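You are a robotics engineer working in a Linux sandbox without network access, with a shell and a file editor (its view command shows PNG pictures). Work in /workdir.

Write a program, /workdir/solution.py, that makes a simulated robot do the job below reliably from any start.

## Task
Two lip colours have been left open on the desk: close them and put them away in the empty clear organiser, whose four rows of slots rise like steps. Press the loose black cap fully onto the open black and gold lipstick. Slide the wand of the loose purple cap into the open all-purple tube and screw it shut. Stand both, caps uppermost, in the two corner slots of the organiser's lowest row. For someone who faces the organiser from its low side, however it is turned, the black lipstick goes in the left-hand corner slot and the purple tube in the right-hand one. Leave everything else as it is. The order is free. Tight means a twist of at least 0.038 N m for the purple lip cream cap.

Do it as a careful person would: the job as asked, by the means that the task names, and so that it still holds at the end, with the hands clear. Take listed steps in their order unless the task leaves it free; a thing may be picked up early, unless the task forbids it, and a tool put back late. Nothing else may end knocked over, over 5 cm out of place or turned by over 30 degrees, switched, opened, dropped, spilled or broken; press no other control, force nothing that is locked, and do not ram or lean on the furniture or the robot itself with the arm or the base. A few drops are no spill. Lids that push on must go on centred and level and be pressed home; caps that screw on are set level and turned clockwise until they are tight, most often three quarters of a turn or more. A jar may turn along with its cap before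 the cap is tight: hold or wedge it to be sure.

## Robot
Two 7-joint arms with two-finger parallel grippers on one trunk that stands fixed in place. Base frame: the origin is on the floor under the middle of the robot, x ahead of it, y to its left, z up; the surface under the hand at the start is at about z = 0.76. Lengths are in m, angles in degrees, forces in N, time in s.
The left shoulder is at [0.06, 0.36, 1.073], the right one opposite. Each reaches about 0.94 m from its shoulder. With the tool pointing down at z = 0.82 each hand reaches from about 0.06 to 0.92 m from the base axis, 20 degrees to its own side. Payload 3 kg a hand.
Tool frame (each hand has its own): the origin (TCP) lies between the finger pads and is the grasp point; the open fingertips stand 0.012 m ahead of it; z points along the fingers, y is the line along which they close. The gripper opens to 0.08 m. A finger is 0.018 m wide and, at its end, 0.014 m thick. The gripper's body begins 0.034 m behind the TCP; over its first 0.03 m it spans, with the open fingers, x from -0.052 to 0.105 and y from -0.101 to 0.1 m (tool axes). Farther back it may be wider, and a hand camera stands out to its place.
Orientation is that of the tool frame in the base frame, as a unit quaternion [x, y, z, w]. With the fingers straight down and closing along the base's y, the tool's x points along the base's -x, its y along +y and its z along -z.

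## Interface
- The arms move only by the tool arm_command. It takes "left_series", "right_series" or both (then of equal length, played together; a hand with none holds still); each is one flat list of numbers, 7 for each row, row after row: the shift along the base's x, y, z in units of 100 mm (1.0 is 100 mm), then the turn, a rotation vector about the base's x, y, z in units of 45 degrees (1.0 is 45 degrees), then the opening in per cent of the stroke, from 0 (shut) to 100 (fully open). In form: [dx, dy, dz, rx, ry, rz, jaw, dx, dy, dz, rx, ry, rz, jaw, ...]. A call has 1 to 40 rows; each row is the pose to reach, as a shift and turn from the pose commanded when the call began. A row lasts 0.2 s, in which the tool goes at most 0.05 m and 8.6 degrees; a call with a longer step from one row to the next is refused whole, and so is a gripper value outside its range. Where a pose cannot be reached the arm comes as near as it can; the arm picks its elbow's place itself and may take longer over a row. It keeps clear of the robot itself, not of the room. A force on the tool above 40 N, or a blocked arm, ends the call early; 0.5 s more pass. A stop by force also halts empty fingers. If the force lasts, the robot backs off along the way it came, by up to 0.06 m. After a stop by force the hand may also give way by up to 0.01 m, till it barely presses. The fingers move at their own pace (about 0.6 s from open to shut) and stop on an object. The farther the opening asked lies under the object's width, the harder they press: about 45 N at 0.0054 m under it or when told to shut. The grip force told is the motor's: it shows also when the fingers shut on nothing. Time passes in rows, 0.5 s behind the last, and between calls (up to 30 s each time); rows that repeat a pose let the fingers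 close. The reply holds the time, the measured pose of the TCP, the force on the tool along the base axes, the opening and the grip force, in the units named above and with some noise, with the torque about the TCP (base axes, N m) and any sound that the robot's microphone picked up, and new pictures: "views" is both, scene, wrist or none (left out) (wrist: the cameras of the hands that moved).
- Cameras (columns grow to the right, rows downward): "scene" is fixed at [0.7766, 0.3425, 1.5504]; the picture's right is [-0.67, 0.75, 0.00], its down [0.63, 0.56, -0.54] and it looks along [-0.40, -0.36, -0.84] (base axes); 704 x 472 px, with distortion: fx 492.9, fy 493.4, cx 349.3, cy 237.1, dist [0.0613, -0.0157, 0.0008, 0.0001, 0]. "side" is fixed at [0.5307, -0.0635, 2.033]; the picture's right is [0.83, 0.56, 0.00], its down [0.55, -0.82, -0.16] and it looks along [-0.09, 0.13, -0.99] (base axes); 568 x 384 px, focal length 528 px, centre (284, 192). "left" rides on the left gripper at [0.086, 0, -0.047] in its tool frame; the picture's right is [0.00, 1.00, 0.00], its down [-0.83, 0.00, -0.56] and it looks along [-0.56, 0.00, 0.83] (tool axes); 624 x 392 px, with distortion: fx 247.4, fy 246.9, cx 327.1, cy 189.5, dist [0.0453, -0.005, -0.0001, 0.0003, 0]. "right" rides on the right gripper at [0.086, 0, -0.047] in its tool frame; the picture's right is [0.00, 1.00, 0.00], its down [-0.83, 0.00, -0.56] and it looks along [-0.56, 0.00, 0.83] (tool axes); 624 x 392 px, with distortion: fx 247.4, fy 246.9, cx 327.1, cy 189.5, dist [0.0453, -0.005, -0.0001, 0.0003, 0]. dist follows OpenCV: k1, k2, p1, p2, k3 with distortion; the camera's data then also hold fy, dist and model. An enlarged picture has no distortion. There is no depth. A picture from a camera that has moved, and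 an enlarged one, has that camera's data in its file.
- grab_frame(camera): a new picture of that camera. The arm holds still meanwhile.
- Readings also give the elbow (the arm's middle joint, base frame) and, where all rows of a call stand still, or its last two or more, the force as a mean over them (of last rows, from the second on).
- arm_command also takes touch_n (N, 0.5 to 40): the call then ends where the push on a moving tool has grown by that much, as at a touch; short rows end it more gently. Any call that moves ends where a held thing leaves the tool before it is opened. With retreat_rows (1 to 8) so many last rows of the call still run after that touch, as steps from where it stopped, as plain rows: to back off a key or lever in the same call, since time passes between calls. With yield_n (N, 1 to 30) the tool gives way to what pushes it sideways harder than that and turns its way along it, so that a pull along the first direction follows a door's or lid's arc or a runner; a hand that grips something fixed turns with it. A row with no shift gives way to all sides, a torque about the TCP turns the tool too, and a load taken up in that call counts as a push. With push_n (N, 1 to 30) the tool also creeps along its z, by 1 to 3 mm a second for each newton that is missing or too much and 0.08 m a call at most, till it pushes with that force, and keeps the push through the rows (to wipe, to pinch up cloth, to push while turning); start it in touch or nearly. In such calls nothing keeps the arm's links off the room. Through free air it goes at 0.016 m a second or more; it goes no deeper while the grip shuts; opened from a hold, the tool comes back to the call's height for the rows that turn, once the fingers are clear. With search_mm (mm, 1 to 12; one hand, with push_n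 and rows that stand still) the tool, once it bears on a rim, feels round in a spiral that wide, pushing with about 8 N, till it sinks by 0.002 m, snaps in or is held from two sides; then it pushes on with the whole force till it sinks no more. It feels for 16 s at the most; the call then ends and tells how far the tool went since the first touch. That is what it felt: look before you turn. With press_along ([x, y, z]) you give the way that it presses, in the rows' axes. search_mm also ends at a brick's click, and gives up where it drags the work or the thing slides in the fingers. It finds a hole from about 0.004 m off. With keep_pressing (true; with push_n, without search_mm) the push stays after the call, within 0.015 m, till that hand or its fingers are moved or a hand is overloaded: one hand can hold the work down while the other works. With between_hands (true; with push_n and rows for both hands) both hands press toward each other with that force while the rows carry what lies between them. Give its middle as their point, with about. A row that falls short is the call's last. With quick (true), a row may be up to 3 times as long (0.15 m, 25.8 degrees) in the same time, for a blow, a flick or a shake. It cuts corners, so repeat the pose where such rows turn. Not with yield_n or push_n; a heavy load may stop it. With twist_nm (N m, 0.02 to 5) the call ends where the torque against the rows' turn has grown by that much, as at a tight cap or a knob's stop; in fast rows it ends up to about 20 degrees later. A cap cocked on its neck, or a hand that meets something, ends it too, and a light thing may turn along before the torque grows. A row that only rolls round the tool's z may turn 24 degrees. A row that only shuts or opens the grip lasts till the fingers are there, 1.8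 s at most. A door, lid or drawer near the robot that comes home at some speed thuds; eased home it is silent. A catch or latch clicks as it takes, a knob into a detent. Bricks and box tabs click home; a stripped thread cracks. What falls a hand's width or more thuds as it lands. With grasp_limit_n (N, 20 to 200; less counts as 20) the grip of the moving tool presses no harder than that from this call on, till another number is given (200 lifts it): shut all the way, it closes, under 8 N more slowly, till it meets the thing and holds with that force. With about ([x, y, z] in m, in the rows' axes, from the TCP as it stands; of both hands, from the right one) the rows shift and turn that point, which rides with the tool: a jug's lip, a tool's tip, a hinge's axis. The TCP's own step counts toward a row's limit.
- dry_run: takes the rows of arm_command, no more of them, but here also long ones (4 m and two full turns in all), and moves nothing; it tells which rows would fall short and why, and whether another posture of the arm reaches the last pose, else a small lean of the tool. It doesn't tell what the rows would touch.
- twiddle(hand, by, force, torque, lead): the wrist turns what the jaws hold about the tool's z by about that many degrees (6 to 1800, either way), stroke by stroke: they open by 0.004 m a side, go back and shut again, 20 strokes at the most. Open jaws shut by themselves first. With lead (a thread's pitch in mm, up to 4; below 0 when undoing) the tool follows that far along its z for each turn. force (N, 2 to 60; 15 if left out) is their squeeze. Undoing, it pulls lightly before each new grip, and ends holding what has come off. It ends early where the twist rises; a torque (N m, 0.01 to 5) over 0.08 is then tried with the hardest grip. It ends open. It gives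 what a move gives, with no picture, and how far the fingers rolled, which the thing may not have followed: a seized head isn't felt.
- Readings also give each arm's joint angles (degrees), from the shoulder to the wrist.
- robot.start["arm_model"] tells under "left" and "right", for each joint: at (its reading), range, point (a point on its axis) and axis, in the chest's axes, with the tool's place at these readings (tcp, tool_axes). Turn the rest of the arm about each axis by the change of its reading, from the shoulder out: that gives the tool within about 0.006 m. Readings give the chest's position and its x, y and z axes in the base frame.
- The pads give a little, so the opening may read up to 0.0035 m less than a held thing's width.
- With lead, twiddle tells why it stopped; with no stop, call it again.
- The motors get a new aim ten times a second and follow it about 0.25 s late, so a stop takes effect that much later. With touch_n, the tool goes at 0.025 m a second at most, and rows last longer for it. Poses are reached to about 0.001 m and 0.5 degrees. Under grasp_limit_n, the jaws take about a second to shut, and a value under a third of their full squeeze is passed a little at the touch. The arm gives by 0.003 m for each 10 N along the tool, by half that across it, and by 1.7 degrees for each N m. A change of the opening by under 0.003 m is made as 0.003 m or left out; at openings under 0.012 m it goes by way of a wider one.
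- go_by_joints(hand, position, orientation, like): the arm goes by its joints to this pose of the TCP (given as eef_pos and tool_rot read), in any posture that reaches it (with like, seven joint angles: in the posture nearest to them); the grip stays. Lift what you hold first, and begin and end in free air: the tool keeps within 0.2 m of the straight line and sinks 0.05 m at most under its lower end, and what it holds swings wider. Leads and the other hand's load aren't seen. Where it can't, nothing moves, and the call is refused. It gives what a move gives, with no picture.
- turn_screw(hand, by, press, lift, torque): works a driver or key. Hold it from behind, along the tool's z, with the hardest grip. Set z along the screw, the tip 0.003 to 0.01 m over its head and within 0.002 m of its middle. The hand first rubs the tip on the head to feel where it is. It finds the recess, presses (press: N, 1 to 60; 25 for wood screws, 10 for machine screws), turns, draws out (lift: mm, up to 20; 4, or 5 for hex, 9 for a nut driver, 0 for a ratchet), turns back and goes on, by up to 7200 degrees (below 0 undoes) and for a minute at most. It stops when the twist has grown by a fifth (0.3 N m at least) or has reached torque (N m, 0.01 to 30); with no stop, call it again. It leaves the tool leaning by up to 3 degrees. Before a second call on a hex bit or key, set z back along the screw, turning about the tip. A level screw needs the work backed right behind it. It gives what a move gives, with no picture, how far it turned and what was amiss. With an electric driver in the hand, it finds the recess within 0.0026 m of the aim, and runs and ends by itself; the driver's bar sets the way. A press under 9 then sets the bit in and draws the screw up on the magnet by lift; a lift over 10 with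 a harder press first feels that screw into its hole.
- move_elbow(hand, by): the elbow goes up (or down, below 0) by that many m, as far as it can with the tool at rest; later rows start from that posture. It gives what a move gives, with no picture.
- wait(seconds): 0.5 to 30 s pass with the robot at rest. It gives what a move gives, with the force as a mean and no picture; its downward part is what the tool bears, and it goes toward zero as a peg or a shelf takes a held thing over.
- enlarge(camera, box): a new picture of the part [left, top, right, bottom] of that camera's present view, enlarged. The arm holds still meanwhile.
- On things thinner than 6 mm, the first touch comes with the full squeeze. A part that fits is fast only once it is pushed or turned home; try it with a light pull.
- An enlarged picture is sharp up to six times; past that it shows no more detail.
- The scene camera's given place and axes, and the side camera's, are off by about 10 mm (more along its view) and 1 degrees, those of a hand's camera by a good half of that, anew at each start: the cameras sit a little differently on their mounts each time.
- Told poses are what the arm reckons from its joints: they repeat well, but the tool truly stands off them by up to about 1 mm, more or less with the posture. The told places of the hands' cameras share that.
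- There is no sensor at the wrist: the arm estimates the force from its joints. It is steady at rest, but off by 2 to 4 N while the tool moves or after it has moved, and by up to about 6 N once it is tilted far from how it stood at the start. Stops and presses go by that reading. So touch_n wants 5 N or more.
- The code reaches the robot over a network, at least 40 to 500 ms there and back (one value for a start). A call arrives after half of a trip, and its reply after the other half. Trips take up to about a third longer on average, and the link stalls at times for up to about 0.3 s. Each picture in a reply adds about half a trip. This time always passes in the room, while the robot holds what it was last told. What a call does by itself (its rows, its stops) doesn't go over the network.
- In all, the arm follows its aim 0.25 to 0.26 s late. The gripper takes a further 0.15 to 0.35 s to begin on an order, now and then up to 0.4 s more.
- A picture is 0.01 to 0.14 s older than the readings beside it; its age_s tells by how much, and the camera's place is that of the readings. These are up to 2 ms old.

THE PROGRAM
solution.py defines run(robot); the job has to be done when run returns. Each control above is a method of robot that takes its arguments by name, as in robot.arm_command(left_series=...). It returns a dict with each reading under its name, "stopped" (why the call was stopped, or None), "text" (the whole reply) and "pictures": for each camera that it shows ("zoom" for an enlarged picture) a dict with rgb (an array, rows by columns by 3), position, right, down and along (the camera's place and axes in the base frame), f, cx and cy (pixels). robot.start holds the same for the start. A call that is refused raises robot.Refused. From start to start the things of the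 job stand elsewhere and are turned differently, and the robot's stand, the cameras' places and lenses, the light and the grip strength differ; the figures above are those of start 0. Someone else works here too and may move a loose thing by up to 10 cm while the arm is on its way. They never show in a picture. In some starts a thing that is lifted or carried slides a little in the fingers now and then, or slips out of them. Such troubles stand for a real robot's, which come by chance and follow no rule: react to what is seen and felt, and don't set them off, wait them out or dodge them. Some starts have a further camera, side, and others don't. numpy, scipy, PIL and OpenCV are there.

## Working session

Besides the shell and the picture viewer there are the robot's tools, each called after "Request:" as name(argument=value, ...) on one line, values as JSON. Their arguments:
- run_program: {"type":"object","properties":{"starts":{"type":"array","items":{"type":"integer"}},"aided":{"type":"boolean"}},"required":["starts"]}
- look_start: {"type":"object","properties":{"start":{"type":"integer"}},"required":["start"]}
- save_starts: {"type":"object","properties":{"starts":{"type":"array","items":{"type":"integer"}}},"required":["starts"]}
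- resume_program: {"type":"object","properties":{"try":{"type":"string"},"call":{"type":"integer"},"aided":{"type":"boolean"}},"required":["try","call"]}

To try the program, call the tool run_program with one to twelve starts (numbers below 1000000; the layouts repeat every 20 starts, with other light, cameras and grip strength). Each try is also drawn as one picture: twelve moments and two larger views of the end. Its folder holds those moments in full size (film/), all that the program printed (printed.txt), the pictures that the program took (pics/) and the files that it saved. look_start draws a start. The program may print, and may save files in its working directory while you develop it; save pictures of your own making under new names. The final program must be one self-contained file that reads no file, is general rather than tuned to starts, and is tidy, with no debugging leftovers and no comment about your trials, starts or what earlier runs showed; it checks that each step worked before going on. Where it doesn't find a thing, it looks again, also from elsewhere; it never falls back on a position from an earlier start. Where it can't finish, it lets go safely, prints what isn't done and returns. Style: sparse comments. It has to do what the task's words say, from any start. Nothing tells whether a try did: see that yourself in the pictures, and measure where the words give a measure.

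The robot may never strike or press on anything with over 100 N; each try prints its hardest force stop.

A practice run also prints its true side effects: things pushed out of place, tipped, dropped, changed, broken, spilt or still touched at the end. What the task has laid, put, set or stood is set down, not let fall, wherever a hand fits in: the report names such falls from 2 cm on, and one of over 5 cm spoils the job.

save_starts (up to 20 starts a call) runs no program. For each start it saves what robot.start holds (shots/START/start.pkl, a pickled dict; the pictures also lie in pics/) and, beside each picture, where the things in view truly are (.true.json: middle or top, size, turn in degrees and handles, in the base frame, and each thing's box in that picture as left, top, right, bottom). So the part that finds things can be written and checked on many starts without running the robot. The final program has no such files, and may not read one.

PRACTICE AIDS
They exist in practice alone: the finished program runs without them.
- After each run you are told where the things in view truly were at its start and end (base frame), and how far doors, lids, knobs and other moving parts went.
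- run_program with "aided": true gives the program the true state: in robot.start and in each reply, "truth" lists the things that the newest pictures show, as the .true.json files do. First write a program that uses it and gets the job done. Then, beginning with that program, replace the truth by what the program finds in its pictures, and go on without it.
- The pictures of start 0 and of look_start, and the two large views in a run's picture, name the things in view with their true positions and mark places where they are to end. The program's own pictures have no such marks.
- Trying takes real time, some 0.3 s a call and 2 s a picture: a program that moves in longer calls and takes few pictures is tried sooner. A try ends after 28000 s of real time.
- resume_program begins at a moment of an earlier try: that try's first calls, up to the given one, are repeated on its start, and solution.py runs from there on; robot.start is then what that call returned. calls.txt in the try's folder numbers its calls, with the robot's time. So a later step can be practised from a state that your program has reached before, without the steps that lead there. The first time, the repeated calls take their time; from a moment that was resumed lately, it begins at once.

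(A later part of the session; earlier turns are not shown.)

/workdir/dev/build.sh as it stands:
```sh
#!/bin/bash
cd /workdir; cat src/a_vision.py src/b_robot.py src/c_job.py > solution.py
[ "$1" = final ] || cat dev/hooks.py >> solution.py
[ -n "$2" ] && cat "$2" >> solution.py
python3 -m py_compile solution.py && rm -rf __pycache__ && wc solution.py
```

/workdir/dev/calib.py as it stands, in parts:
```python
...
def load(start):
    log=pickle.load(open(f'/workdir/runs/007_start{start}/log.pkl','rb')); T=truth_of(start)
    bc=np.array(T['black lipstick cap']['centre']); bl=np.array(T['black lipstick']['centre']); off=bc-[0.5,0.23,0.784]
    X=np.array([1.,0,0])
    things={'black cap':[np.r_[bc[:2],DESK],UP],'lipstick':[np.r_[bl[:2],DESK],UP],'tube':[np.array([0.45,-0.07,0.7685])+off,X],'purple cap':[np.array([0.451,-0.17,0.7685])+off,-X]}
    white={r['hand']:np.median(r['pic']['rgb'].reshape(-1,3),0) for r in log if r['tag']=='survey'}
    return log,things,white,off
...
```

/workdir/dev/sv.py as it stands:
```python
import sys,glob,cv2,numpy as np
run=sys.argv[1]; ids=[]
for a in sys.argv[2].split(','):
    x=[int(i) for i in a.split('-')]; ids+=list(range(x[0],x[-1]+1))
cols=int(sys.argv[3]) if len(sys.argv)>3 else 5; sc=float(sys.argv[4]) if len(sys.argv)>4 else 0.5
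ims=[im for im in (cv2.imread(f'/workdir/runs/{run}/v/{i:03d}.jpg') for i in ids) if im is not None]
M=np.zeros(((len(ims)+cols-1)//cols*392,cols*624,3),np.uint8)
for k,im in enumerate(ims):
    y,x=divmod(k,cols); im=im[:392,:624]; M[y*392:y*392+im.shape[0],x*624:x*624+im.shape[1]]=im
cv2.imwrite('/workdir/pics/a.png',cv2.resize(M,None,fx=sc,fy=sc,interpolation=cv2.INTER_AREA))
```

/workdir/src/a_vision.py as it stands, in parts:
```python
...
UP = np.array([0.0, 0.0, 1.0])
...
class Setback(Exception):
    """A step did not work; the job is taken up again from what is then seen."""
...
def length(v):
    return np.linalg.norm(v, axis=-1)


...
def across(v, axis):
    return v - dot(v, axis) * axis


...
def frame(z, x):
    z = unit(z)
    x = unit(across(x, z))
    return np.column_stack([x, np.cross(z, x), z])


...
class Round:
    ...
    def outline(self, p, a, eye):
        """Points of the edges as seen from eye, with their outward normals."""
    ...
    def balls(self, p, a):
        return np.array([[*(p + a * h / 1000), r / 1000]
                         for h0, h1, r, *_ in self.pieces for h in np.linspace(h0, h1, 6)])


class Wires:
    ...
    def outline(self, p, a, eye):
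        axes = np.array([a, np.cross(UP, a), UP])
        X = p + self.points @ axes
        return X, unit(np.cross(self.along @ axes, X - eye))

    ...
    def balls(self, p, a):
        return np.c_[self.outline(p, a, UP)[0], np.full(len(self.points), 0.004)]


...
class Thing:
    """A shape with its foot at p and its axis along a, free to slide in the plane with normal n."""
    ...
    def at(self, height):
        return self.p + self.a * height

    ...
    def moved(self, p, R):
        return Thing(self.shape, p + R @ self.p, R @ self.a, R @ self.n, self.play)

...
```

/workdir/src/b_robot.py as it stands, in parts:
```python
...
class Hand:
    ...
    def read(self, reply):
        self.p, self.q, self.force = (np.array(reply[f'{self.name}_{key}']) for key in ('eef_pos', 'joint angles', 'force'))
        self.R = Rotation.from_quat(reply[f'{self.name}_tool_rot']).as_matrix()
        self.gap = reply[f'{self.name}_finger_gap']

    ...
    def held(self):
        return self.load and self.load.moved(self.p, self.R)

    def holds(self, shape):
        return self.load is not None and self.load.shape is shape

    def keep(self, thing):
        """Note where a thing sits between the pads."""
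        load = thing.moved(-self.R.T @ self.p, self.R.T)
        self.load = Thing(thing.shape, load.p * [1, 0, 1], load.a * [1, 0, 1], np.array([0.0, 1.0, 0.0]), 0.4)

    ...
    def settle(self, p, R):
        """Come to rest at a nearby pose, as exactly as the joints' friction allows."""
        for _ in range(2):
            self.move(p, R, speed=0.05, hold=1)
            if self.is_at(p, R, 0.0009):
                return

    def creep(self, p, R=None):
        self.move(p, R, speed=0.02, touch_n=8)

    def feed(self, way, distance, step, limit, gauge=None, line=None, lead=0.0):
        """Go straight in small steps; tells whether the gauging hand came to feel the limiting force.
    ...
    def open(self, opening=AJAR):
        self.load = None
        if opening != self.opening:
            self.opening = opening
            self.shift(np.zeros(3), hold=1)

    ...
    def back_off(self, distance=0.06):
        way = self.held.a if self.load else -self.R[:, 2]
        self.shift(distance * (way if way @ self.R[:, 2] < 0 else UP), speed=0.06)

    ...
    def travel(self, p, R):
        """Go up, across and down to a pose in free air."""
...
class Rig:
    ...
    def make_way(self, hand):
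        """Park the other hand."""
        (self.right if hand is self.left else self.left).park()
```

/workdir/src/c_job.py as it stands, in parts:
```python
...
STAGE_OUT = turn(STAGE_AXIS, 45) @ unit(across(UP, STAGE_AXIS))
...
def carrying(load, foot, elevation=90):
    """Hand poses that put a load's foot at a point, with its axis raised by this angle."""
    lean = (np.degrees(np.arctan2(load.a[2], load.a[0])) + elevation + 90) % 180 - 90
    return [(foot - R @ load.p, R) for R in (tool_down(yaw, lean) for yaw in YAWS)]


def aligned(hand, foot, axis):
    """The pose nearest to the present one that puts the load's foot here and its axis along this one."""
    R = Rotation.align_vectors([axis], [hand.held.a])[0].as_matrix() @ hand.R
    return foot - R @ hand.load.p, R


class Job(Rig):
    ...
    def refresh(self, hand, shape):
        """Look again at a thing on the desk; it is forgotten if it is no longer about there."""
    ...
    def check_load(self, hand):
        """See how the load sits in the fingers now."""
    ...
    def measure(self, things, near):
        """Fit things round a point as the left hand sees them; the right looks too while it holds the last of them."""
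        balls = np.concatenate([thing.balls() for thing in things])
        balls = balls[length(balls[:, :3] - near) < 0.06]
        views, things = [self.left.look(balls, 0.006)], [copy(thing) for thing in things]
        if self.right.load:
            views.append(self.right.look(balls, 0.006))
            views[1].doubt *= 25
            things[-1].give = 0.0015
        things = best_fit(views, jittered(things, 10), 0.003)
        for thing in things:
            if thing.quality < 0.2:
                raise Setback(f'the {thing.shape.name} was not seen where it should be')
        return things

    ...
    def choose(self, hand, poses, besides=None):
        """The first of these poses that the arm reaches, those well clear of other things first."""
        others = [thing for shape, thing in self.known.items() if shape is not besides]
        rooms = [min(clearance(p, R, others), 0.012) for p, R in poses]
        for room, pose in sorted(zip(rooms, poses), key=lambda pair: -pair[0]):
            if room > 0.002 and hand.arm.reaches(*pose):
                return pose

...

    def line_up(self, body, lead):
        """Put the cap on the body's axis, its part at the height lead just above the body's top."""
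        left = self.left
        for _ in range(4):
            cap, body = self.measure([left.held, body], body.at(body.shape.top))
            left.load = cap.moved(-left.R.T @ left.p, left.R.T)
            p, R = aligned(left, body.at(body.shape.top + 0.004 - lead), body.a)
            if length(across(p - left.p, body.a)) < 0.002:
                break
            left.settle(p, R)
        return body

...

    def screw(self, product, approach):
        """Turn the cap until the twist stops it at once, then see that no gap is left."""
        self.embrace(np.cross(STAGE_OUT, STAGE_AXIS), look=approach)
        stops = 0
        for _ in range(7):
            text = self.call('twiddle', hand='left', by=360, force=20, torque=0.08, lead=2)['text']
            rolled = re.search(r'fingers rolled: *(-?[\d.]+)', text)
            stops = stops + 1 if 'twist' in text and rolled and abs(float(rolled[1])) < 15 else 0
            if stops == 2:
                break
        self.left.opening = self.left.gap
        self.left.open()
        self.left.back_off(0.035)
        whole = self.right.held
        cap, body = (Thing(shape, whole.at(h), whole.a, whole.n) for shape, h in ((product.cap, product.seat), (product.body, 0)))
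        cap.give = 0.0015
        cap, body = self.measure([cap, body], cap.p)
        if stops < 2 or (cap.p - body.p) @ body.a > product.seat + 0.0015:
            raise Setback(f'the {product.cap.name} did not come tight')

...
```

View /workdir/runs/016_start0/film.png

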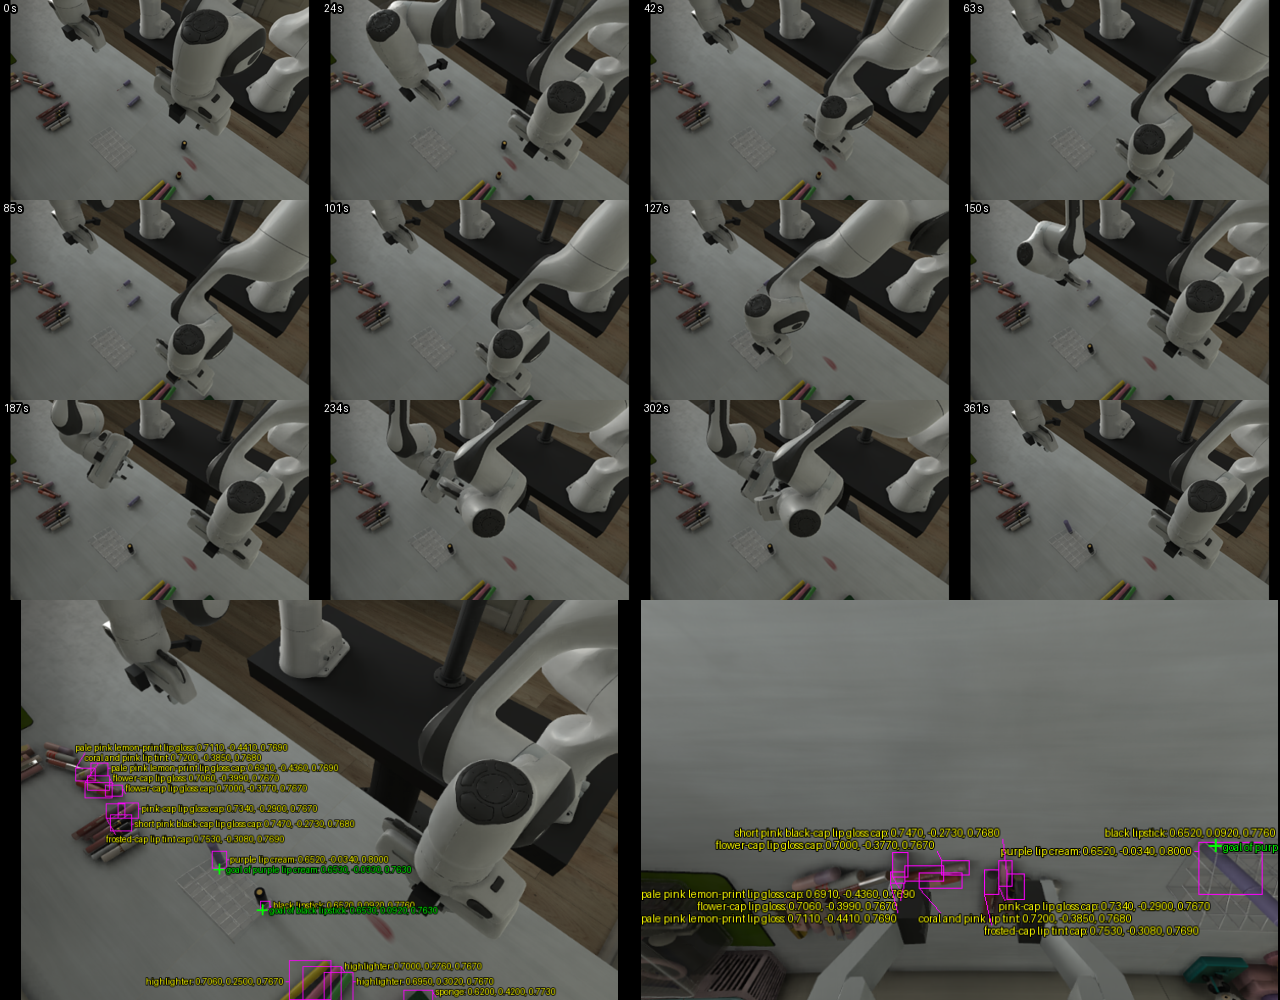

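```bash
cd /workdir && grep -v "   \. \|truth\|keep" runs/016_start0/dev.log | cut -c1-230
```

```text
  16.9 c16 >> locate black lipstick
  16.9 c17 look 0 l lookouts
  16.9 c18 look 1 l scan
  16.9 c18   best black cap p[501.3 230.2 759.8] a[-0.003, -0.001, 1.0] q0.91/0.91 others 0.83 0.05 0.05 0.07
  16.9 c19 look 2 l scan
  16.9 c19   best open lipstick p[503.  232.2 760. ] a[0.001, -0.002, 1.0] q0.50/0.30 others 0.15 0.05 0.03 0.04
  16.9 c20 look 3 l scan
  16.9 c20   best open lipstick p[603.9 287.5 759.9] a[-0.001, 0.002, 1.0] q0.82/0.88 others 0.72 0.08 0.08 0.02
  16.9 c20 >> locate_organiser
  25.2 c25 look 4 r lookouts
  25.2 c26 look 5 r locate_organiser
  25.2 c26   best organiser p[691.2  31.  760.6] a[1.0, -0.006, -0.0] q1.00/1.00 others 1.00 0.35 0.21 0.22
  25.2 c27 look 6 r locate_organiser
  25.2 c27   best organiser p[691.1  30.4 760.9] a[1.0, -0.005, -0.0] q1.00/1.00 others 1.00 0.40 0.22 0.32
  25.2 c27 >> grasp left black cap 
  36.9 c33 look 7 l refresh
  36.9 c33   best black cap p[500.6 230.1 759.9] a[-0.004, -0.0, 1.0] q1.00/1.00 others 1.00 1.00
  38.9 c35 look 8 l refresh
  38.9 c35   best black cap p[500.6 229.9 759.9] a[-0.004, -0.0, 1.0] q1.00/1.00 others 1.00 1.00 0.04
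  43.5 c38 >> join black lipstick
  47.1 c42 look 9 l refresh
  47.1 c42   best open lipstick p[602.8 287.1 759.9] a[0.001, 0.001, 1.0] q0.82/0.97 others 0.79 0.79
  47.1 c43 look 10 l check_load
  47.1 c43   best black cap p[603.6 287.9 829.6] a[-0.0, -0.006, 1.0] q0.75/0.83 others 0.62 0.62 0.30
  50.1 c45 >> line_up  
  50.1 c46 look 11 l measure
  50.1 c46   best black cap p[601.8 287.6 819.6] a[0.008, 0.008, 1.0] q0.85/0.80 open lipstick p[603.2 287.3 759.6] a[0.003, 0.002, 1.0] q0.88/0.86 others 1.44 1.44 1.43 1.44 1.43 1.44 1.43 1.43 1.41 1.41
  50.1 c46 >> enter  
  57.7 c54 << feed True
  65.9 c63 << feed True
  72.2 c70 << feed True
  80.3 c79 << feed True
  89.3 c89 << feed False
  91.1 c90 >> press
 107.9 c109 << feed True
 107.9 c109 >> put_away black lipstick
 107.9 c109 >> locate_organiser
 112.4 c113 look 12 l check_load
 112.4 c113   best closed lipstick p[654.   93.6 811. ] a[0.019, -0.004, 1.0] q0.91/1.00 others 0.91 0.91 0.20
 112.4 c114 look 13 l refresh
 112.4 c114   best organiser p[690.   30.  760.9] a[1.0, -0.001, 0.0] q1.00/0.98 others 0.98
 124.9 c127 << feed False
 134.8 c138 << feed True
 138.4 c141 look 14 l refresh
 138.4 c141   best closed lipstick p[652.7  92.6 763.7] a[-0.008, 0.0, 1.0] q0.95/0.98 others 0.94 0.94 0.01
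 138.4 c141 >> locate purple lip cream
 144.8 c146 look 15 r lookouts
 144.8 c147 look 16 r scan
 144.8 c147   best purple cap p[ 450.  -169.4  768.5] a[-1.0, 0.004, -0.0] q1.00/0.71 others 0.71 0.23 0.05
 144.8 c148 look 17 r scan
 144.8 c148   best open tube p[450.5 -69.1 768.3] a[1.0, -0.003, 0.0] q0.84/0.85 others 0.03 0.02 0.02 0.71 0.26
 144.8 c148 >> locate_organiser
 144.8 c148 >> present purple cap
 144.8 c148 >> grasp right purple cap 
 151.1 c152 look 18 r refresh
 151.1 c152   best purple cap p[ 450.4 -169.8  768.3] a[-1.0, 0.001, -0.0] q1.00/0.88 others 0.88 0.88
 153.1 c154 look 19 r refresh
 153.1 c154   best purple cap p[ 451.2 -169.9  768.2] a[-1.0, 0.005, -0.0] q1.00/0.88 others 0.86 0.88
 164.2 c161 look 20 r check_load
 164.2 c161   best purple cap p[489.6  -2.3 939.1] a[0.387, 0.656, 0.647] q0.51/1.00 others 0.51 0.16
 164.2 c161 >> take_over
 170.4 c165 look 21 l measure
 170.4 c166 look 22 r measure
 170.4 c166   best purple cap p[489.4  -1.9 939.3] a[0.38, 0.668, 0.64] q0.70/1.00 others 0.70 0.70 0.69 0.70 0.70 0.70 0.70 0.70 0.70 0.70
 181.3 c173 >> present open tube
 181.3 c173 >> grasp right open tube 
 193.6 c179 look 23 r refresh
 193.6 c179   best open tube p[450.8 -69.7 768.6] a[1.0, -0.003, 0.0] q0.82/0.90 others 0.74 0.74
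 195.6 c181 look 24 r refresh
 195.6 c181   best open tube p[450.7 -69.7 768.7] a[1.0, -0.005, -0.001] q0.86/0.84 others 0.72 0.72
 202.8 c187 REFUSED go_by_joints it found no way there; nothing moved
 211.5 c191 look 25 r check_load
 211.5 c191   best open tube p[481.5 -14.9 925.7] a[0.38, 0.675, 0.633] q0.81/1.00 others 0.81 0.81 0.68
 211.5 c191 >> join purple lip cream
 215.1 c194 look 26 l check_load
 215.1 c194   best purple cap p[ 538.7   86.  1019.6] a[0.404, 0.678, 0.613] q0.97/0.95 others 0.91 0.92
 216.9 c195 >> line_up  
 216.9 c196 look 27 l measure
 216.9 c197 look 28 r measure
 216.9 c197   best purple cap p[ 530.    71.6 1006.3] a[0.366, 0.671, 0.644] q0.82/0.88 open tube p[481.3 -15.2 924.7] a[0.381, 0.67, 0.638] q0.85/0.99 others 1.56 1.56 1.56 1.56 1.56 1.56 1.32 1.12 1.01 0.59
 216.9 c197 >> enter  
 226.0 c206 << feed False
 228.6 c207 >> line_up  
 228.6 c208 look 29 l measure
 228.6 c209 look 30 r measure
 228.6 c209   best purple cap p[509.5  36.6 974. ] a[0.391, 0.669, 0.632] q0.78/0.96 open tube p[480.9 -14.9 925.2] a[0.381, 0.669, 0.638] q0.74/1.00 others 1.49 1.49 1.49 1.49 1.49 1.11 1.49 1.16 1.49 1.11
 228.6 c209 >> enter  
 238.8 c219 << feed False
 245.8 c227 << feed True
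 247.1 c228 >> screw purple lip cream 
 304.3 c235 look 31 l measure
 304.3 c236 look 32 r measure
 304.3 c236   best purple cap p[505.4  28.7 967. ] a[0.383, 0.665, 0.641] q0.77/0.93 open tube p[480.5 -14.9 925.1] a[0.382, 0.667, 0.639] q0.57/0.95 others 1.25 1.24 1.25 1.25 1.25 1.26 1.19 1.26 1.15 1.19
 304.3 c236 << tilt_for 0
 304.3 c236 >> take_over 
 307.6 c238 look 33 l measure
 307.6 c239 look 34 r measure
 307.6 c239   best closed tube p[480.8 -16.  924.5] a[0.382, 0.665, 0.642] q0.82/0.94 others 0.78 0.78 0.78 0.78 0.78 0.78 0.78 0.78 0.78 0.35
 319.1 c247 >> put_away purple lip cream
 319.1 c247 >> locate_organiser
 328.7 c252 look 35 l check_load
 328.7 c252   best closed tube p[652.4 -32.1 809.6] a[0.011, -0.0, 1.0] q0.85/0.85 others 0.72 0.72
 328.7 c253 look 36 l refresh
 328.7 c253   best organiser p[690.4  29.9 760.8] a[1.0, -0.0, 0.0] q1.00/0.94 others 0.94
 341.0 c266 << feed False
 351.9 c278 << feed True
 355.2 c281 look 37 l refresh
 355.2 c281   best closed tube p[652.2 -33.5 763.7] a[-0.008, 0.002, 1.0] q0.68/0.86 others 0.59 0.58
 360.9 c283 PRINT Both are closed and stand in their slots.
```

```bash
cd /workdir && awk '/c36 /,/c110 /' runs/016_start0/dev.log | cut -c1-200
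```

```text
  40.3 c36    . 2 l [500.2 229.6 820.2] g 0.0362 Fl [0.2, -0.5, 0.7] Fr [0.4, 0.6, 0.0] j7 20.2 move<settle<grasp
  42.0 c37    . 5 l [500.4 230.3 800.5] g 0.0362 Fl [0.9, -0.7, 0.6] Fr [0.0, -0.5, 0.2] j7 20.0 move<creep<grasp
  43.5 c38    . 2 l [500.4 230.3 801.2] g 0.0194 Fl [0.4, -0.9, 0.1] Fr [0.1, -0.3, 0.2] j7 19.5 grip<grasp
  43.5 c38   keep left black cap p[-0.1 -0.  41.3] a[0.002, -0.0, -1.0] q0.00/0.00
  43.5 c38 >> join black lipstick
  44.8 c39    . 3 l [499.9 230.5 890.8] g 0.0194 Fl [0.2, 0.1, -1.9] Fr [1.1, -0.8, 1.9] j7 16.3 move<travel<join
  46.1 c40    . 3 l [604.6 287.7 891.9] g 0.0194 Fl [-0.7, 0.2, -1.2] Fr [-0.1, -1.9, 1.9] j7 9.0 move<travel<join
  47.1 c41    . 2 l [603.8 287.6 870.7] g 0.0194 Fl [0.0, 0.3, 0.7] Fr [-0.3, -0.2, 1.4] j7 9.3 move<travel<join
  47.1 c42   truth black lipstick cap ([0.603, 0.288, 0.853], -90.0, 1)
  47.1 c42 look 9 l refresh
  47.1 c42   best open lipstick p[602.8 287.1 759.9] a[0.001, 0.001, 1.0] q0.82/0.97 others 0.79 0.79
  47.1 c43   truth black lipstick cap ([0.603, 0.288, 0.854], -90.0, 1)
  47.1 c43 look 10 l check_load
  47.1 c43   best black cap p[603.6 287.9 829.6] a[-0.0, -0.006, 1.0] q0.75/0.83 others 0.62 0.62 0.30
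  47.1 c43   keep left black cap p[ 0.1  0.  41.1] a[0.003, -0.0, -1.0] q0.00/0.00
  49.1 c44    . 3 l [603.1 286.6 861.2] g 0.0194 Fl [0.5, 0.3, 0.1] Fr [-0.3, -0.1, 1.4] j7 9.5 move<settle<join
  50.1 c45    . 2 l [603.4 287.9 860. ] g 0.0194 Fl [0.4, -0.5, -1.7] Fr [-0.1, -0.4, 1.2] j7 8.4 move<settle<join
  50.1 c45 >> line_up  
  50.1 c46   truth black lipstick cap ([0.603, 0.288, 0.843], -91.0, 0)
  50.1 c46 look 11 l measure
  50.1 c46   best black cap p[601.8 287.6 819.6] a[0.008, 0.008, 1.0] q0.85/0.80 open lipstick p[603.2 287.3 759.6] a[0.003, 0.002, 1.0] q0.88/0.86 others 1.44 1.44 1.43 1.44 1.43 1.44 1.43 1.43 1.41 
  50.1 c46 >> enter  
  51.7 c47    . 2 l [604.5 287.  856.4] g 0.0194 Fl [0.3, 0.6, -0.9] Fr [0.0, -0.5, 1.2] j7 9.1 move<settle<enter<join
  52.5 c48    . 1 l [604.5 286.9 855.4] g 0.0194 Fl [-0.1, 0.1, -1.2] Fr [-0.1, -0.6, 1.0] j7 9.1 feed<enter<join
  53.4 c49    . 1 l [604.5 286.9 854.3] g 0.0194 Fl [-0.4, 0.0, -1.2] Fr [-0.2, -0.6, 1.3] j7 9.1 feed<enter<join
  54.3 c50    . 1 l [604.2 287.4 853.9] g 0.0194 Fl [0.2, -0.5, 0.3] Fr [-0.1, -0.5, 1.1] j7 9.0 feed<enter<join
  55.1 c51    . 1 l [604.6 287.6 853.9] g 0.0194 Fl [-0.2, -0.4, 1.2] Fr [-0.2, -0.5, 1.1] j7 8.9 feed<enter<join
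  56.0 c52    . 1 l [604.7 287.3 853.8] g 0.0194 Fl [-0.5, -0.2, 3.1] Fr [-0.1, -0.6, 1.0] j7 9.0 feed<enter<join
  56.9 c53    . 1 l [605.  287.3 853.9] g 0.0194 Fl [-1.1, 0.0, 5.2] Fr [0.0, -0.7, 1.0] j7 9.0 feed<enter<join
  57.7 c54    . 1 l [604.9 287.3 853.9] g 0.0194 Fl [-0.4, -0.1, 1.4] Fr [-0.2, -0.6, 1.2] j7 9.0 feed<enter<join
  57.7 c54 << feed True
  58.8 c55    . 2 l [604.7 287.4 855.3] g 0.0194 Fl [-0.2, 0.1, -1.7] Fr [-0.1, -0.7, 1.0] j7 9.1 move<settle<enter<join
  59.9 c56    . 2 l [604.8 287.2 856.2] g 0.0194 Fl [0.3, 0.1, -1.7] Fr [-0.2, -0.6, 1.1] j7 9.0 move<settle<enter<join
  60.7 c57    . 1 l [604.7 287.2 855.4] g 0.0194 Fl [0.0, 0.0, -0.8] Fr [-0.3, -0.7, 1.2] j7 9.1 feed<enter<join
  61.6 c58    . 1 l [605.6 288.  854.5] g 0.0194 Fl [-0.5, 0.0, -1.0] Fr [-0.1, -0.4, 1.1] j7 9.0 feed<enter<join
  62.5 c59    . 1 l [603.9 288.  853.8] g 0.0194 Fl [-0.4, -0.2, -0.2] Fr [-0.1, -0.6, 1.1] j7 9.0 feed<enter<join
  63.3 c60    . 1 l [604.6 287.4 853.9] g 0.0194 Fl [-0.8, 0.6, 1.6] Fr [-0.1, -0.6, 1.1] j7 9.1 feed<enter<join
  64.2 c61    . 1 l [604.7 287.4 853.8] g 0.0194 Fl [-0.9, 0.8, 3.2] Fr [0.0, -0.7, 1.1] j7 9.0 feed<enter<join
  65.0 c62    . 1 l [605.  287.3 853.7] g 0.0194 Fl [-1.5, 0.6, 5.2] Fr [-0.1, -0.4, 1.1] j7 9.0 feed<enter<join
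  65.9 c63    . 1 l [604.7 287.6 853.8] g 0.0194 Fl [-0.4, 0.0, 0.6] Fr [0.0, -0.7, 1.1] j7 9.0 feed<enter<join
  65.9 c63 << feed True
  67.0 c64    . 2 l [604.3 287.4 855.6] g 0.0194 Fl [-0.1, -0.2, -2.4] Fr [-0.2, -0.5, 1.3] j7 9.0 move<settle<enter<join
  67.8 c65    . 1 l [604.5 287.6 854.5] g 0.0194 Fl [0.1, -0.2, -1.9] Fr [-0.2, -0.6, 1.2] j7 9.0 feed<enter<join
  68.7 c66    . 1 l [604.6 287.3 854.1] g 0.0194 Fl [0.1, -0.3, -0.5] Fr [-0.1, -0.7, 1.2] j7 9.0 feed<enter<join
  69.5 c67    . 1 l [604.6 287.2 854. ] g 0.0194 Fl [-0.1, -0.3, 1.2] Fr [-0.1, -0.5, 1.1] j7 9.0 feed<enter<join
  70.4 c68    . 1 l [603.9 286.9 853.6] g 0.0194 Fl [0.3, 0.0, 2.9] Fr [-0.2, -0.4, 1.3] j7 9.6 feed<enter<join
  71.3 c69    . 1 l [603.8 286.8 853.6] g 0.0194 Fl [0.2, -0.3, 4.6] Fr [-0.1, -0.5, 1.1] j7 9.8 feed<enter<join
  72.2 c70    . 1 l [603.4 287.  853.8] g 0.0194 Fl [0.4, -0.2, 1.3] Fr [-0.1, -0.4, 1.0] j7 9.8 feed<enter<join
  72.2 c70 << feed True
  73.2 c71    . 2 l [605.6 287.9 854.7] g 0.0194 Fl [-0.3, 0.4, -2.1] Fr [-0.2, -0.7, 1.2] j7 9.2 move<settle<enter<join
  74.3 c72    . 2 l [605.6 287.5 856.9] g 0.0194 Fl [-0.4, 0.3, -2.2] Fr [-0.2, -0.6, 1.0] j7 8.7 move<settle<enter<join
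  75.1 c73    . 1 l [605.4 287.7 855.6] g 0.0194 Fl [-0.2, 0.3, -1.6] Fr [-0.2, -0.6, 1.2] j7 8.7 feed<enter<join
  76.0 c74    . 1 l [605.4 287.9 854.5] g 0.0194 Fl [0.1, 0.4, -1.2] Fr [-0.4, -0.7, 1.1] j7 8.7 feed<enter<join
  76.9 c75    . 1 l [604.8 287.1 854. ] g 0.0194 Fl [0.3, 0.3, -0.6] Fr [-0.2, -0.4, 1.1] j7 8.8 feed<enter<join
  77.7 c76    . 1 l [605.5 287.7 853.9] g 0.0194 Fl [-0.8, -0.3, 1.9] Fr [-0.1, -0.7, 1.2] j7 8.7 feed<enter<join
  78.6 c77    . 1 l [605.6 287.6 853.8] g 0.0194 Fl [-0.8, -0.5, 2.9] Fr [0.0, -0.6, 1.0] j7 8.7 feed<enter<join
  79.5 c78    . 1 l [605.9 287.5 853.8] g 0.0194 Fl [-1.0, -0.3, 4.8] Fr [0.0, -0.6, 1.1] j7 8.8 feed<enter<join
  80.3 c79    . 1 l [605.4 287.5 853.8] g 0.0194 Fl [-0.3, 0.1, 1.5] Fr [-0.1, -0.5, 1.0] j7 8.8 feed<enter<join
  80.3 c79 << feed True
  81.4 c80    . 2 l [604.4 288.3 854.8] g 0.0194 Fl [0.4, -0.2, -1.8] Fr [-0.2, -0.7, 1.1] j7 8.7 move<settle<enter<join
  82.4 c81    . 2 l [605.1 287.3 857.1] g 0.0194 Fl [-0.3, 0.0, -1.7] Fr [-0.2, -0.7, 1.0] j7 9.2 move<settle<enter<join
  83.3 c82    . 1 l [604.4 288.2 855.9] g 0.0194 Fl [-0.5, 0.2, -1.3] Fr [-0.3, -0.7, 1.0] j7 9.1 feed<enter<join
  84.2 c83    . 1 l [605.  287.9 854.3] g 0.0194 Fl [-0.5, 0.2, -1.3] Fr [0.1, -1.0, 1.1] j7 9.2 feed<enter<join
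  85.0 c84    . 1 l [604.8 288.1 853.6] g 0.0194 Fl [-0.8, 0.3, -1.5] Fr [0.0, -1.0, 1.2] j7 9.2 feed<enter<join
  85.9 c85    . 1 l [604.9 287.9 852.3] g 0.0194 Fl [-1.1, 0.2, -1.3] Fr [0.0, -0.8, 1.2] j7 9.2 feed<enter<join
  86.8 c86    . 1 l [604.9 287.9 851.3] g 0.0194 Fl [-0.8, 0.3, -1.3] Fr [-0.1, -0.8, 1.1] j7 9.2 feed<enter<join
  87.6 c87    . 1 l [604.7 287.9 850.2] g 0.0194 Fl [-0.4, 0.3, -1.3] Fr [0.2, -0.7, 1.4] j7 9.2 feed<enter<join
  88.5 c88    . 1 l [604.7 287.9 850.3] g 0.0194 Fl [-0.5, 0.3, -1.2] Fr [0.0, -0.9, 1.3] j7 9.2 feed<enter<join
  89.3 c89    . 1 l [604.8 287.8 849. ] g 0.0194 Fl [-0.6, 0.2, -1.0] Fr [0.0, -0.8, 1.2] j7 9.2 feed<enter<join
  89.3 c89 << feed False
  91.1 c90    . 5 l [604.7 287.5 830.6] g 0.0194 Fl [0.4, -0.5, -1.5] Fr [-0.1, -0.8, 1.2] j7 9.6 move<creep<join
  91.1 c90 >> press
  92.0 c91    . 1 l [604.8 287.2 829.5] g 0.0194 Fl [0.9, -0.5, -1.5] Fr [0.1, -0.9, 1.1] j7 9.7 feed<press<join
  92.8 c92    . 1 l [604.9 287.1 828.1] g 0.0194 Fl [0.3, -0.2, -1.6] Fr [0.3, -0.9, 1.0] j7 9.7 feed<press<join
  93.7 c93    . 1 l [604.9 287.  827.9] g 0.0194 Fl [0.0, -0.3, 0.4] Fr [0.1, -0.8, 1.3] j7 9.7 feed<press<join
  94.6 c94    . 1 l [605.  287.  827.7] g 0.0194 Fl [-0.1, -0.3, 3.1] Fr [0.1, -0.9, 1.0] j7 9.7 feed<press<join
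  95.4 c95    . 1 l [605.3 286.9 827.7] g 0.0194 Fl [-0.9, 0.0, 5.2] Fr [0.0, -0.7, 1.3] j7 9.7 feed<press<join
  96.3 c96    . 1 l [605.3 287.1 827.6] g 0.0194 Fl [-0.2, -0.8, 6.9] Fr [0.0, -1.0, 1.2] j7 9.5 feed<press<join
  97.2 c97    . 1 l [606.  287.  827.6] g 0.0193 Fl [-2.0, 0.2, 9.4] Fr [0.1, -0.8, 1.2] j7 9.6 feed<press<join
  98.0 c98    . 1 l [606.2 287.2 827.5] g 0.0193 Fl [-1.7, -0.4, 10.9] Fr [0.1, -0.8, 1.2] j7 9.5 feed<press<join
  98.9 c99    . 1 l [606.3 287.  827.4] g 0.0193 Fl [-2.0, 0.4, 15.3] Fr [0.1, -0.9, 1.1] j7 9.7 feed<press<join
  99.7 c100    . 1 l [606.6 286.7 827.4] g 0.0193 Fl [-2.2, 0.6, 16.4] Fr [0.2, -0.9, 1.3] j7 9.7 feed<press<join
 100.6 c101    . 1 l [605.8 287.  821.9] g 0.0193 Fl [-0.6, -0.7, 9.7] Fr [0.3, -0.8, 1.4] j7 9.7 feed<press<join heard: snap
 101.5 c102    . 1 l [606.2 287.1 821.9] g 0.0193 Fl [-1.5, -1.0, 11.6] Fr [0.4, -0.8, 1.6] j7 9.6 feed<press<join
 102.3 c103    . 1 l [606.3 287.  821.8] g 0.0193 Fl [-1.0, 0.0, 13.4] Fr [0.2, -0.7, 1.5] j7 9.8 feed<press<join
 103.2 c104    . 1 l [606.3 286.9 821.7] g 0.0193 Fl [-1.4, 0.0, 15.1] Fr [0.3, -0.8, 1.6] j7 9.8 feed<press<join
 104.0 c105    . 1 l [606.7 286.8 821.7] g 0.0193 Fl [-2.1, 0.4, 17.4] Fr [0.5, -0.8, 1.5] j7 9.8 feed<press<join
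 104.9 c106    . 1 l [607.2 286.9 821.6] g 0.0193 Fl [-1.6, -0.6, 19.7] Fr [0.3, -0.9, 1.6] j7 9.7 feed<press<join
 105.8 c107    . 1 l [607.6 287.  821.5] g 0.0193 Fl [-2.1, -0.7, 21.8] Fr [0.4, -0.9, 1.4] j7 9.6 feed<press<join
 106.7 c108    . 1 l [608.  286.9 821.6] g 0.0193 Fl [-1.5, 0.7, 23.6] Fr [0.3, -0.9, 1.6] j7 9.8 feed<press<join
 107.9 c109    . 3 l [605.1 286.8 822.2] g 0.0193 Fl [1.1, -0.4, 1.5] Fr [0.4, -0.8, 1.4] j7 9.7 feed<press<join
 107.9 c109 << feed True
 107.9 c109   keep left closed lipstick p[ 2.2  0.  62.6] a[-0.009, 0.0, -1.0] q0.00/0.00
 107.9 c109 >> put_away black lipstick
 107.9 c109 >> locate_organiser
 109.2 c110    . 3 l [605.1 287.2 910.8] g 0.0193 Fl [0.8, 1.2, -3.2] Fr [0.1, -0.7, 0.6] j7 8.6 move<travel<put_away
```

```bash
cd /workdir && python3 dev/sv.py runs/016_start0 8-11 2 1.0
```

```text
[ WARN:0@0.039] global loadsave.cpp:275 findDecoder imread_('/workdir/runs/runs/016_start0/v/008.jpg'): can't open/read file: check file path/integrity
[ WARN:0@0.039] global loadsave.cpp:275 findDecoder imread_('/workdir/runs/runs/016_start0/v/009.jpg'): can't open/read file: check file path/integrity
[ WARN:0@0.039] global loadsave.cpp:275 findDecoder imread_('/workdir/runs/runs/016_start0/v/010.jpg'): can't open/read file: check file path/integrity
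[ WARN:0@0.039] global loadsave.cpp:275 findDecoder imread_('/workdir/runs/runs/016_start0/v/011.jpg'): can't open/read file: check file path/integrity
Traceback (most recent call last):
  File "/workdir/dev/sv.py", line 10, in <module>
    cv2.imwrite('/workdir/pics/a.png',cv2.resize(M,None,fx=sc,fy=sc,interpolation=cv2.INTER_AREA))
                                      ~~~~~~~~~~^^^^^^^^^^^^^^^^^^^^^^^^^^^^^^^^^^^^^^^^^^^^^^^^^
cv2.error: OpenCV(4.12.0) /io/opencv/modules/imgproc/src/resize.cpp:4208: error: (-215:Assertion failed) !ssize.empty() in function 'resize'
```

View /workdir/pics/a.png

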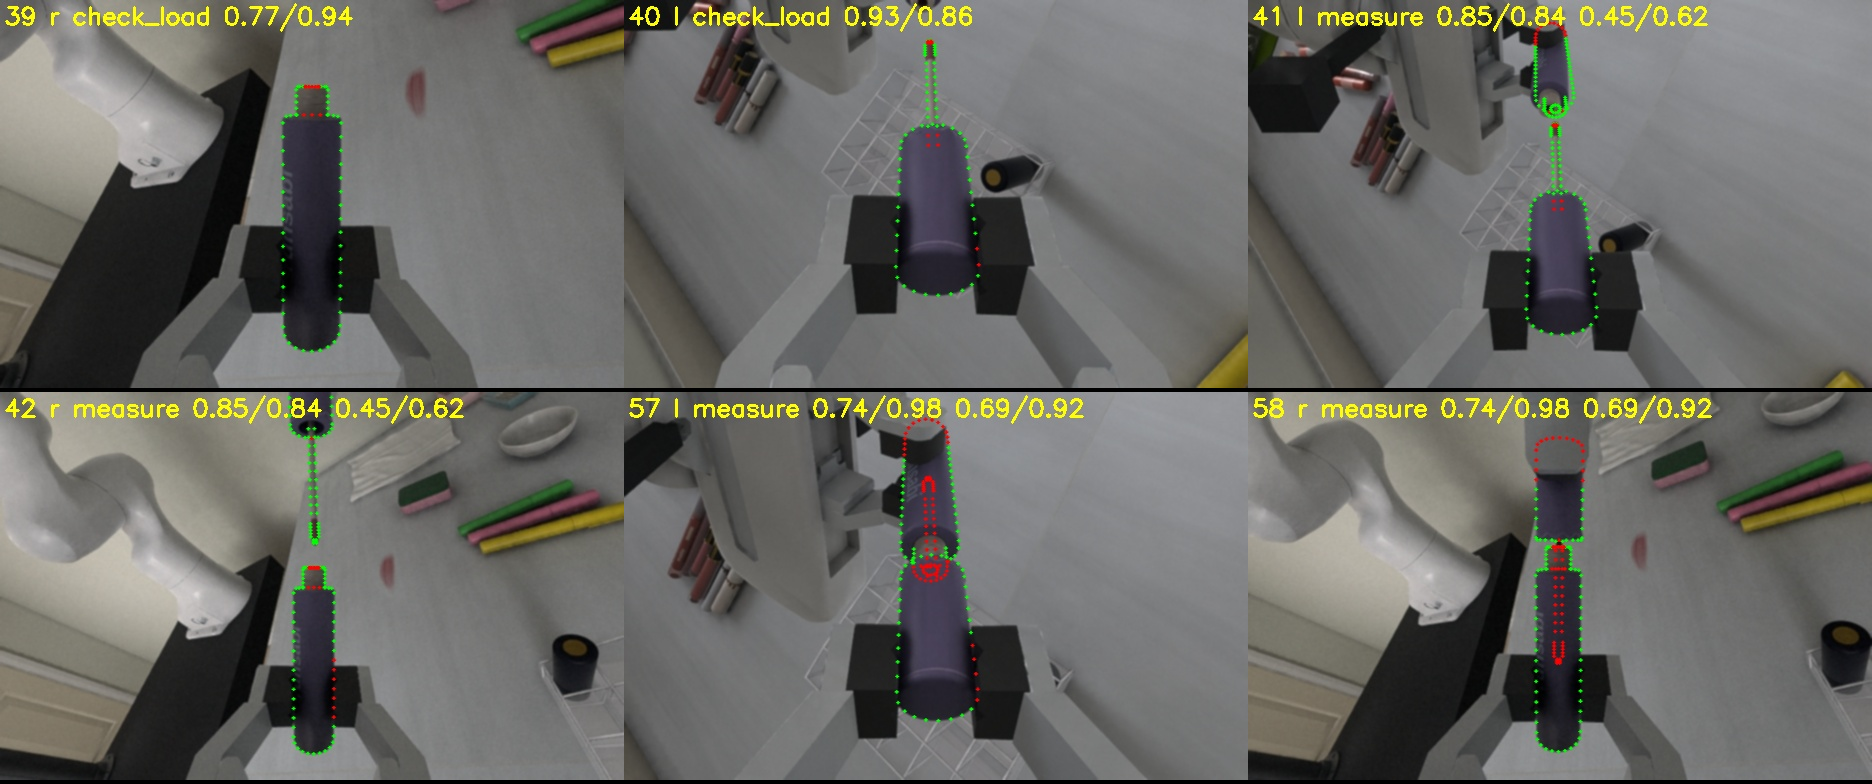

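```bash
cd /workdir && python3 dev/sv.py 016_start0 8-11 2 1.2
```

```text
(no output)
```

View /workdir/pics/a.png

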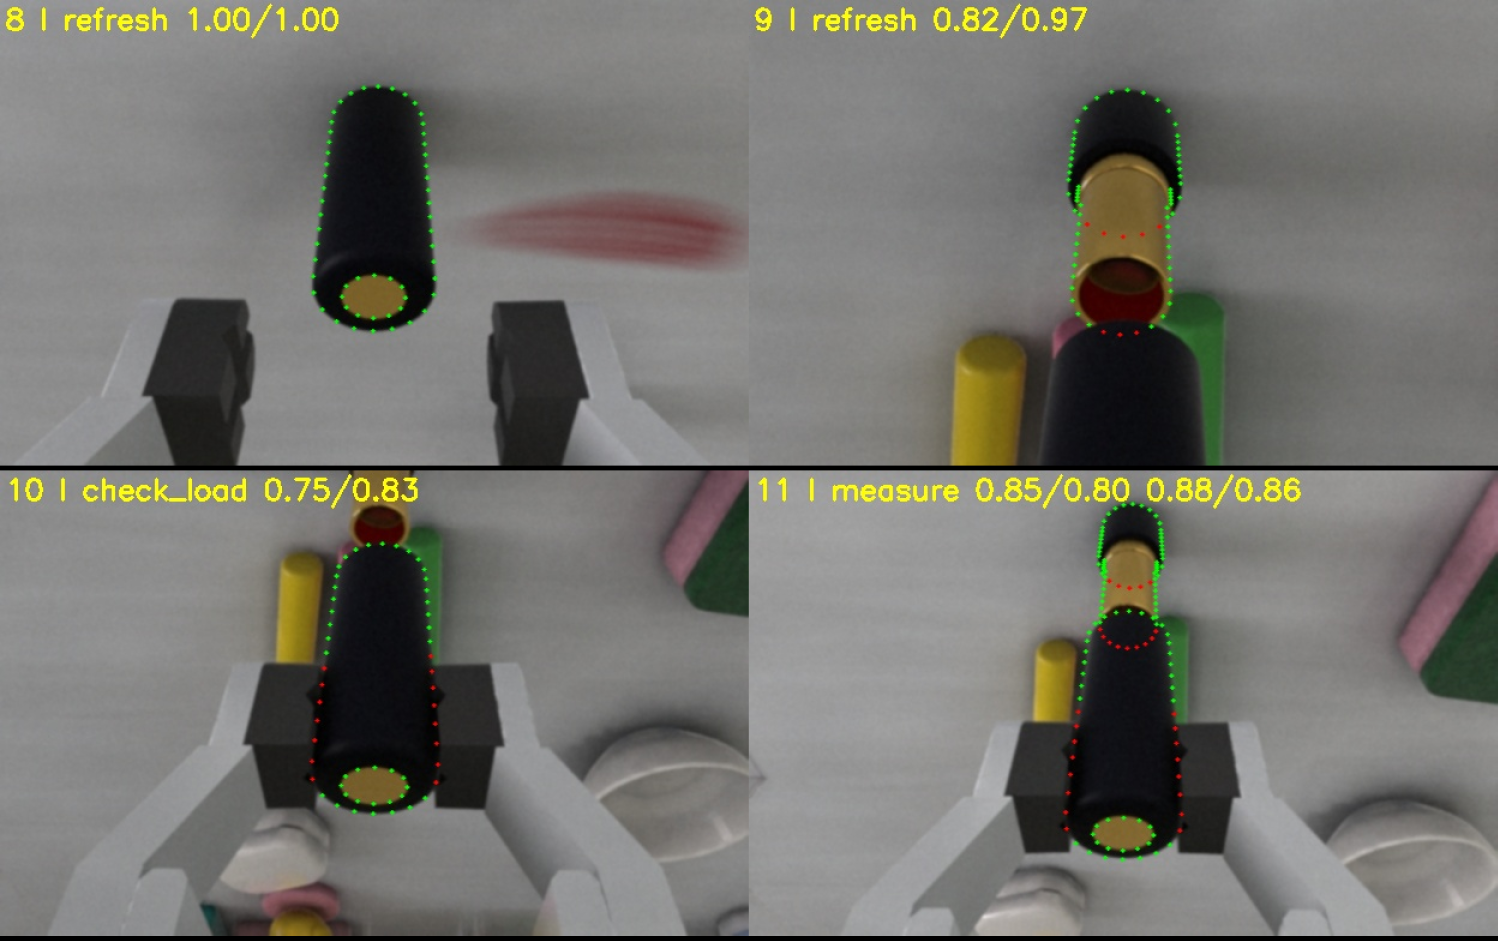

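```bash
cd /workdir && python3 - <<'E'
s=open('src/c_job.py').read()
a=s.index("    def line_up(self, body, lead):"); b=s.index("    def screw(self, product, approach):")
new='''    def line_up(self, body, lead, gap):
        """Bring the cap's part at the height lead onto the body's axis, this far from the body's top."""
        left, top = self.left, body.shape.top
        for _ in range(4):
            left.settle(*aligned(left, body.at(top + gap - lead), body.a))
            cap, body = self.measure([left.held, body], body.at(top + gap / 2))
            left.load = cap.moved(-left.R.T @ left.p, left.R.T)
            if length(across(cap.at(lead) - body.p, body.a)) < 0.002:
                break
        return body

    def enter(self, body, lead, gap):
        """Feed the cap's part at the height lead past the body's top, trying a little aside where it is stopped."""
        left = self.left
        gauge, limit = (self.right, 3) if self.right.load else (left, 4)
        for aside in ((0, 0), (0, 0), (0.7, 0), (-0.7, 0), (0, 0.6), (0, -0.6), (1.4, 0), (-1.4, 0)):
            body = self.line_up(body, lead, gap)
            line = body.at(body.shape.top) + left.R[:, :2] @ aside / 1000
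            left.settle(*aligned(left, line + body.a * (0.004 - lead), body.a))
            if not left.feed(-body.a, 0.008, 0.001, limit, gauge, line, lead):
                return body
        raise Setback(f'the {left.load.shape.name} kept meeting the rim of the {body.shape.name}')

    def press(self):
        """Press the held cap home on what is under it, harder if it does not snap."""
        self.heard, cap = '', self.left.held
        gauge = self.right if self.right.load else self.left
        for force in (22, 33):
            bears = self.left.feed(-cap.a, 0.016, 0.0015, force, gauge, cap.p)
            if 'snap' in self.heard:
                return
            if not bears:
                raise Setback('the cap met nothing to press on')

    def join(self, product):
        """Put the cap, which the left hand holds, onto the body."""
        left, right, shape = self.left, self.right, product.body
        clear = shape.top - product.cap.low + 0.024
        if right.holds(shape):
            body = right.held
            R = frame(-body.a, np.cross(STAGE_OUT, body.a))
            left.travel(body.at(clear) - R @ left.load.p, R)
        else:
            self.make_way(left)
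            pose = self.choose(left, carrying(left.load, self.known[shape].at(product.seat)), shape)
            if pose is None:
                raise Setback(f'the left hand cannot get at the {shape.name}')
            left.travel(pose[0] + UP * (clear - product.seat), pose[1])
            body = self.refresh(left, shape)
        self.check_load(left)
        self.joined.add(product.name)
        if product.screws:
            body = self.enter(body, product.cap.low, 0.007)
            left.creep(*aligned(left, body.at(shape.top + 0.005), body.a))
            body = self.enter(body, 0.0, 0.004)
            left.feed(-body.a, 0.005, 0.0007, 3, right)
            left.open()
            right.keep(Thing(product.whole, body.p, body.a))
            self.screw(product, False)
            return
        # From a smaller gap, the dark inside of the sleeve would merge with the cap's outline.
        body = self.enter(body, 0.0, 0.024)
        left.creep(*aligned(left, body.at(product.seat + 0.01), body.a))
        self.press()
        if (left.held.p - body.p) @ body.a > product.seat + 0.003:
            raise Setback(f'the {product.cap.name} did not go home')
        self.known.pop(shape, None)
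        left.keep(Thing(product.whole, left.held.at(-product.seat), left.held.a))
        if right.load:
            right.open()
            right.back_off(0.05)

'''
s=s[:a]+new+s[b:]
s=s.replace("balls = balls[length(balls[:, :3] - near) < 0.06]","balls = balls[length(balls[:, :3] - near) < 0.065]")
open('src/c_job.py','w').write(s)
E
dev/build.sh
cat > dev/sum.sh <<'E'
#!/bin/bash
# short summary of runs: dev/sum.sh 017
for d in /workdir/runs/$1_start*; do echo "== $(basename $d)"; grep "PRINT\|REFUSED\|>> enter\|<< feed\|>> lay_down\|tilt_for\|Traceback\|Error\|heard" $d/dev.log | sed -e 's/.*heard: /heard:/' -e 's/^ *[0-9.]* c[0-9]* //' -e 's/<< feed True/T/;s/<< feed False/F/;s/>> enter */E/;s/REFUSED go_by_joints.*/RJ/' | tr '\n' ' ' | cut -c1-900; echo; done
E
chmod +x dev/sum.sh
```

```text
 1298  7379 60641 solution.py
```

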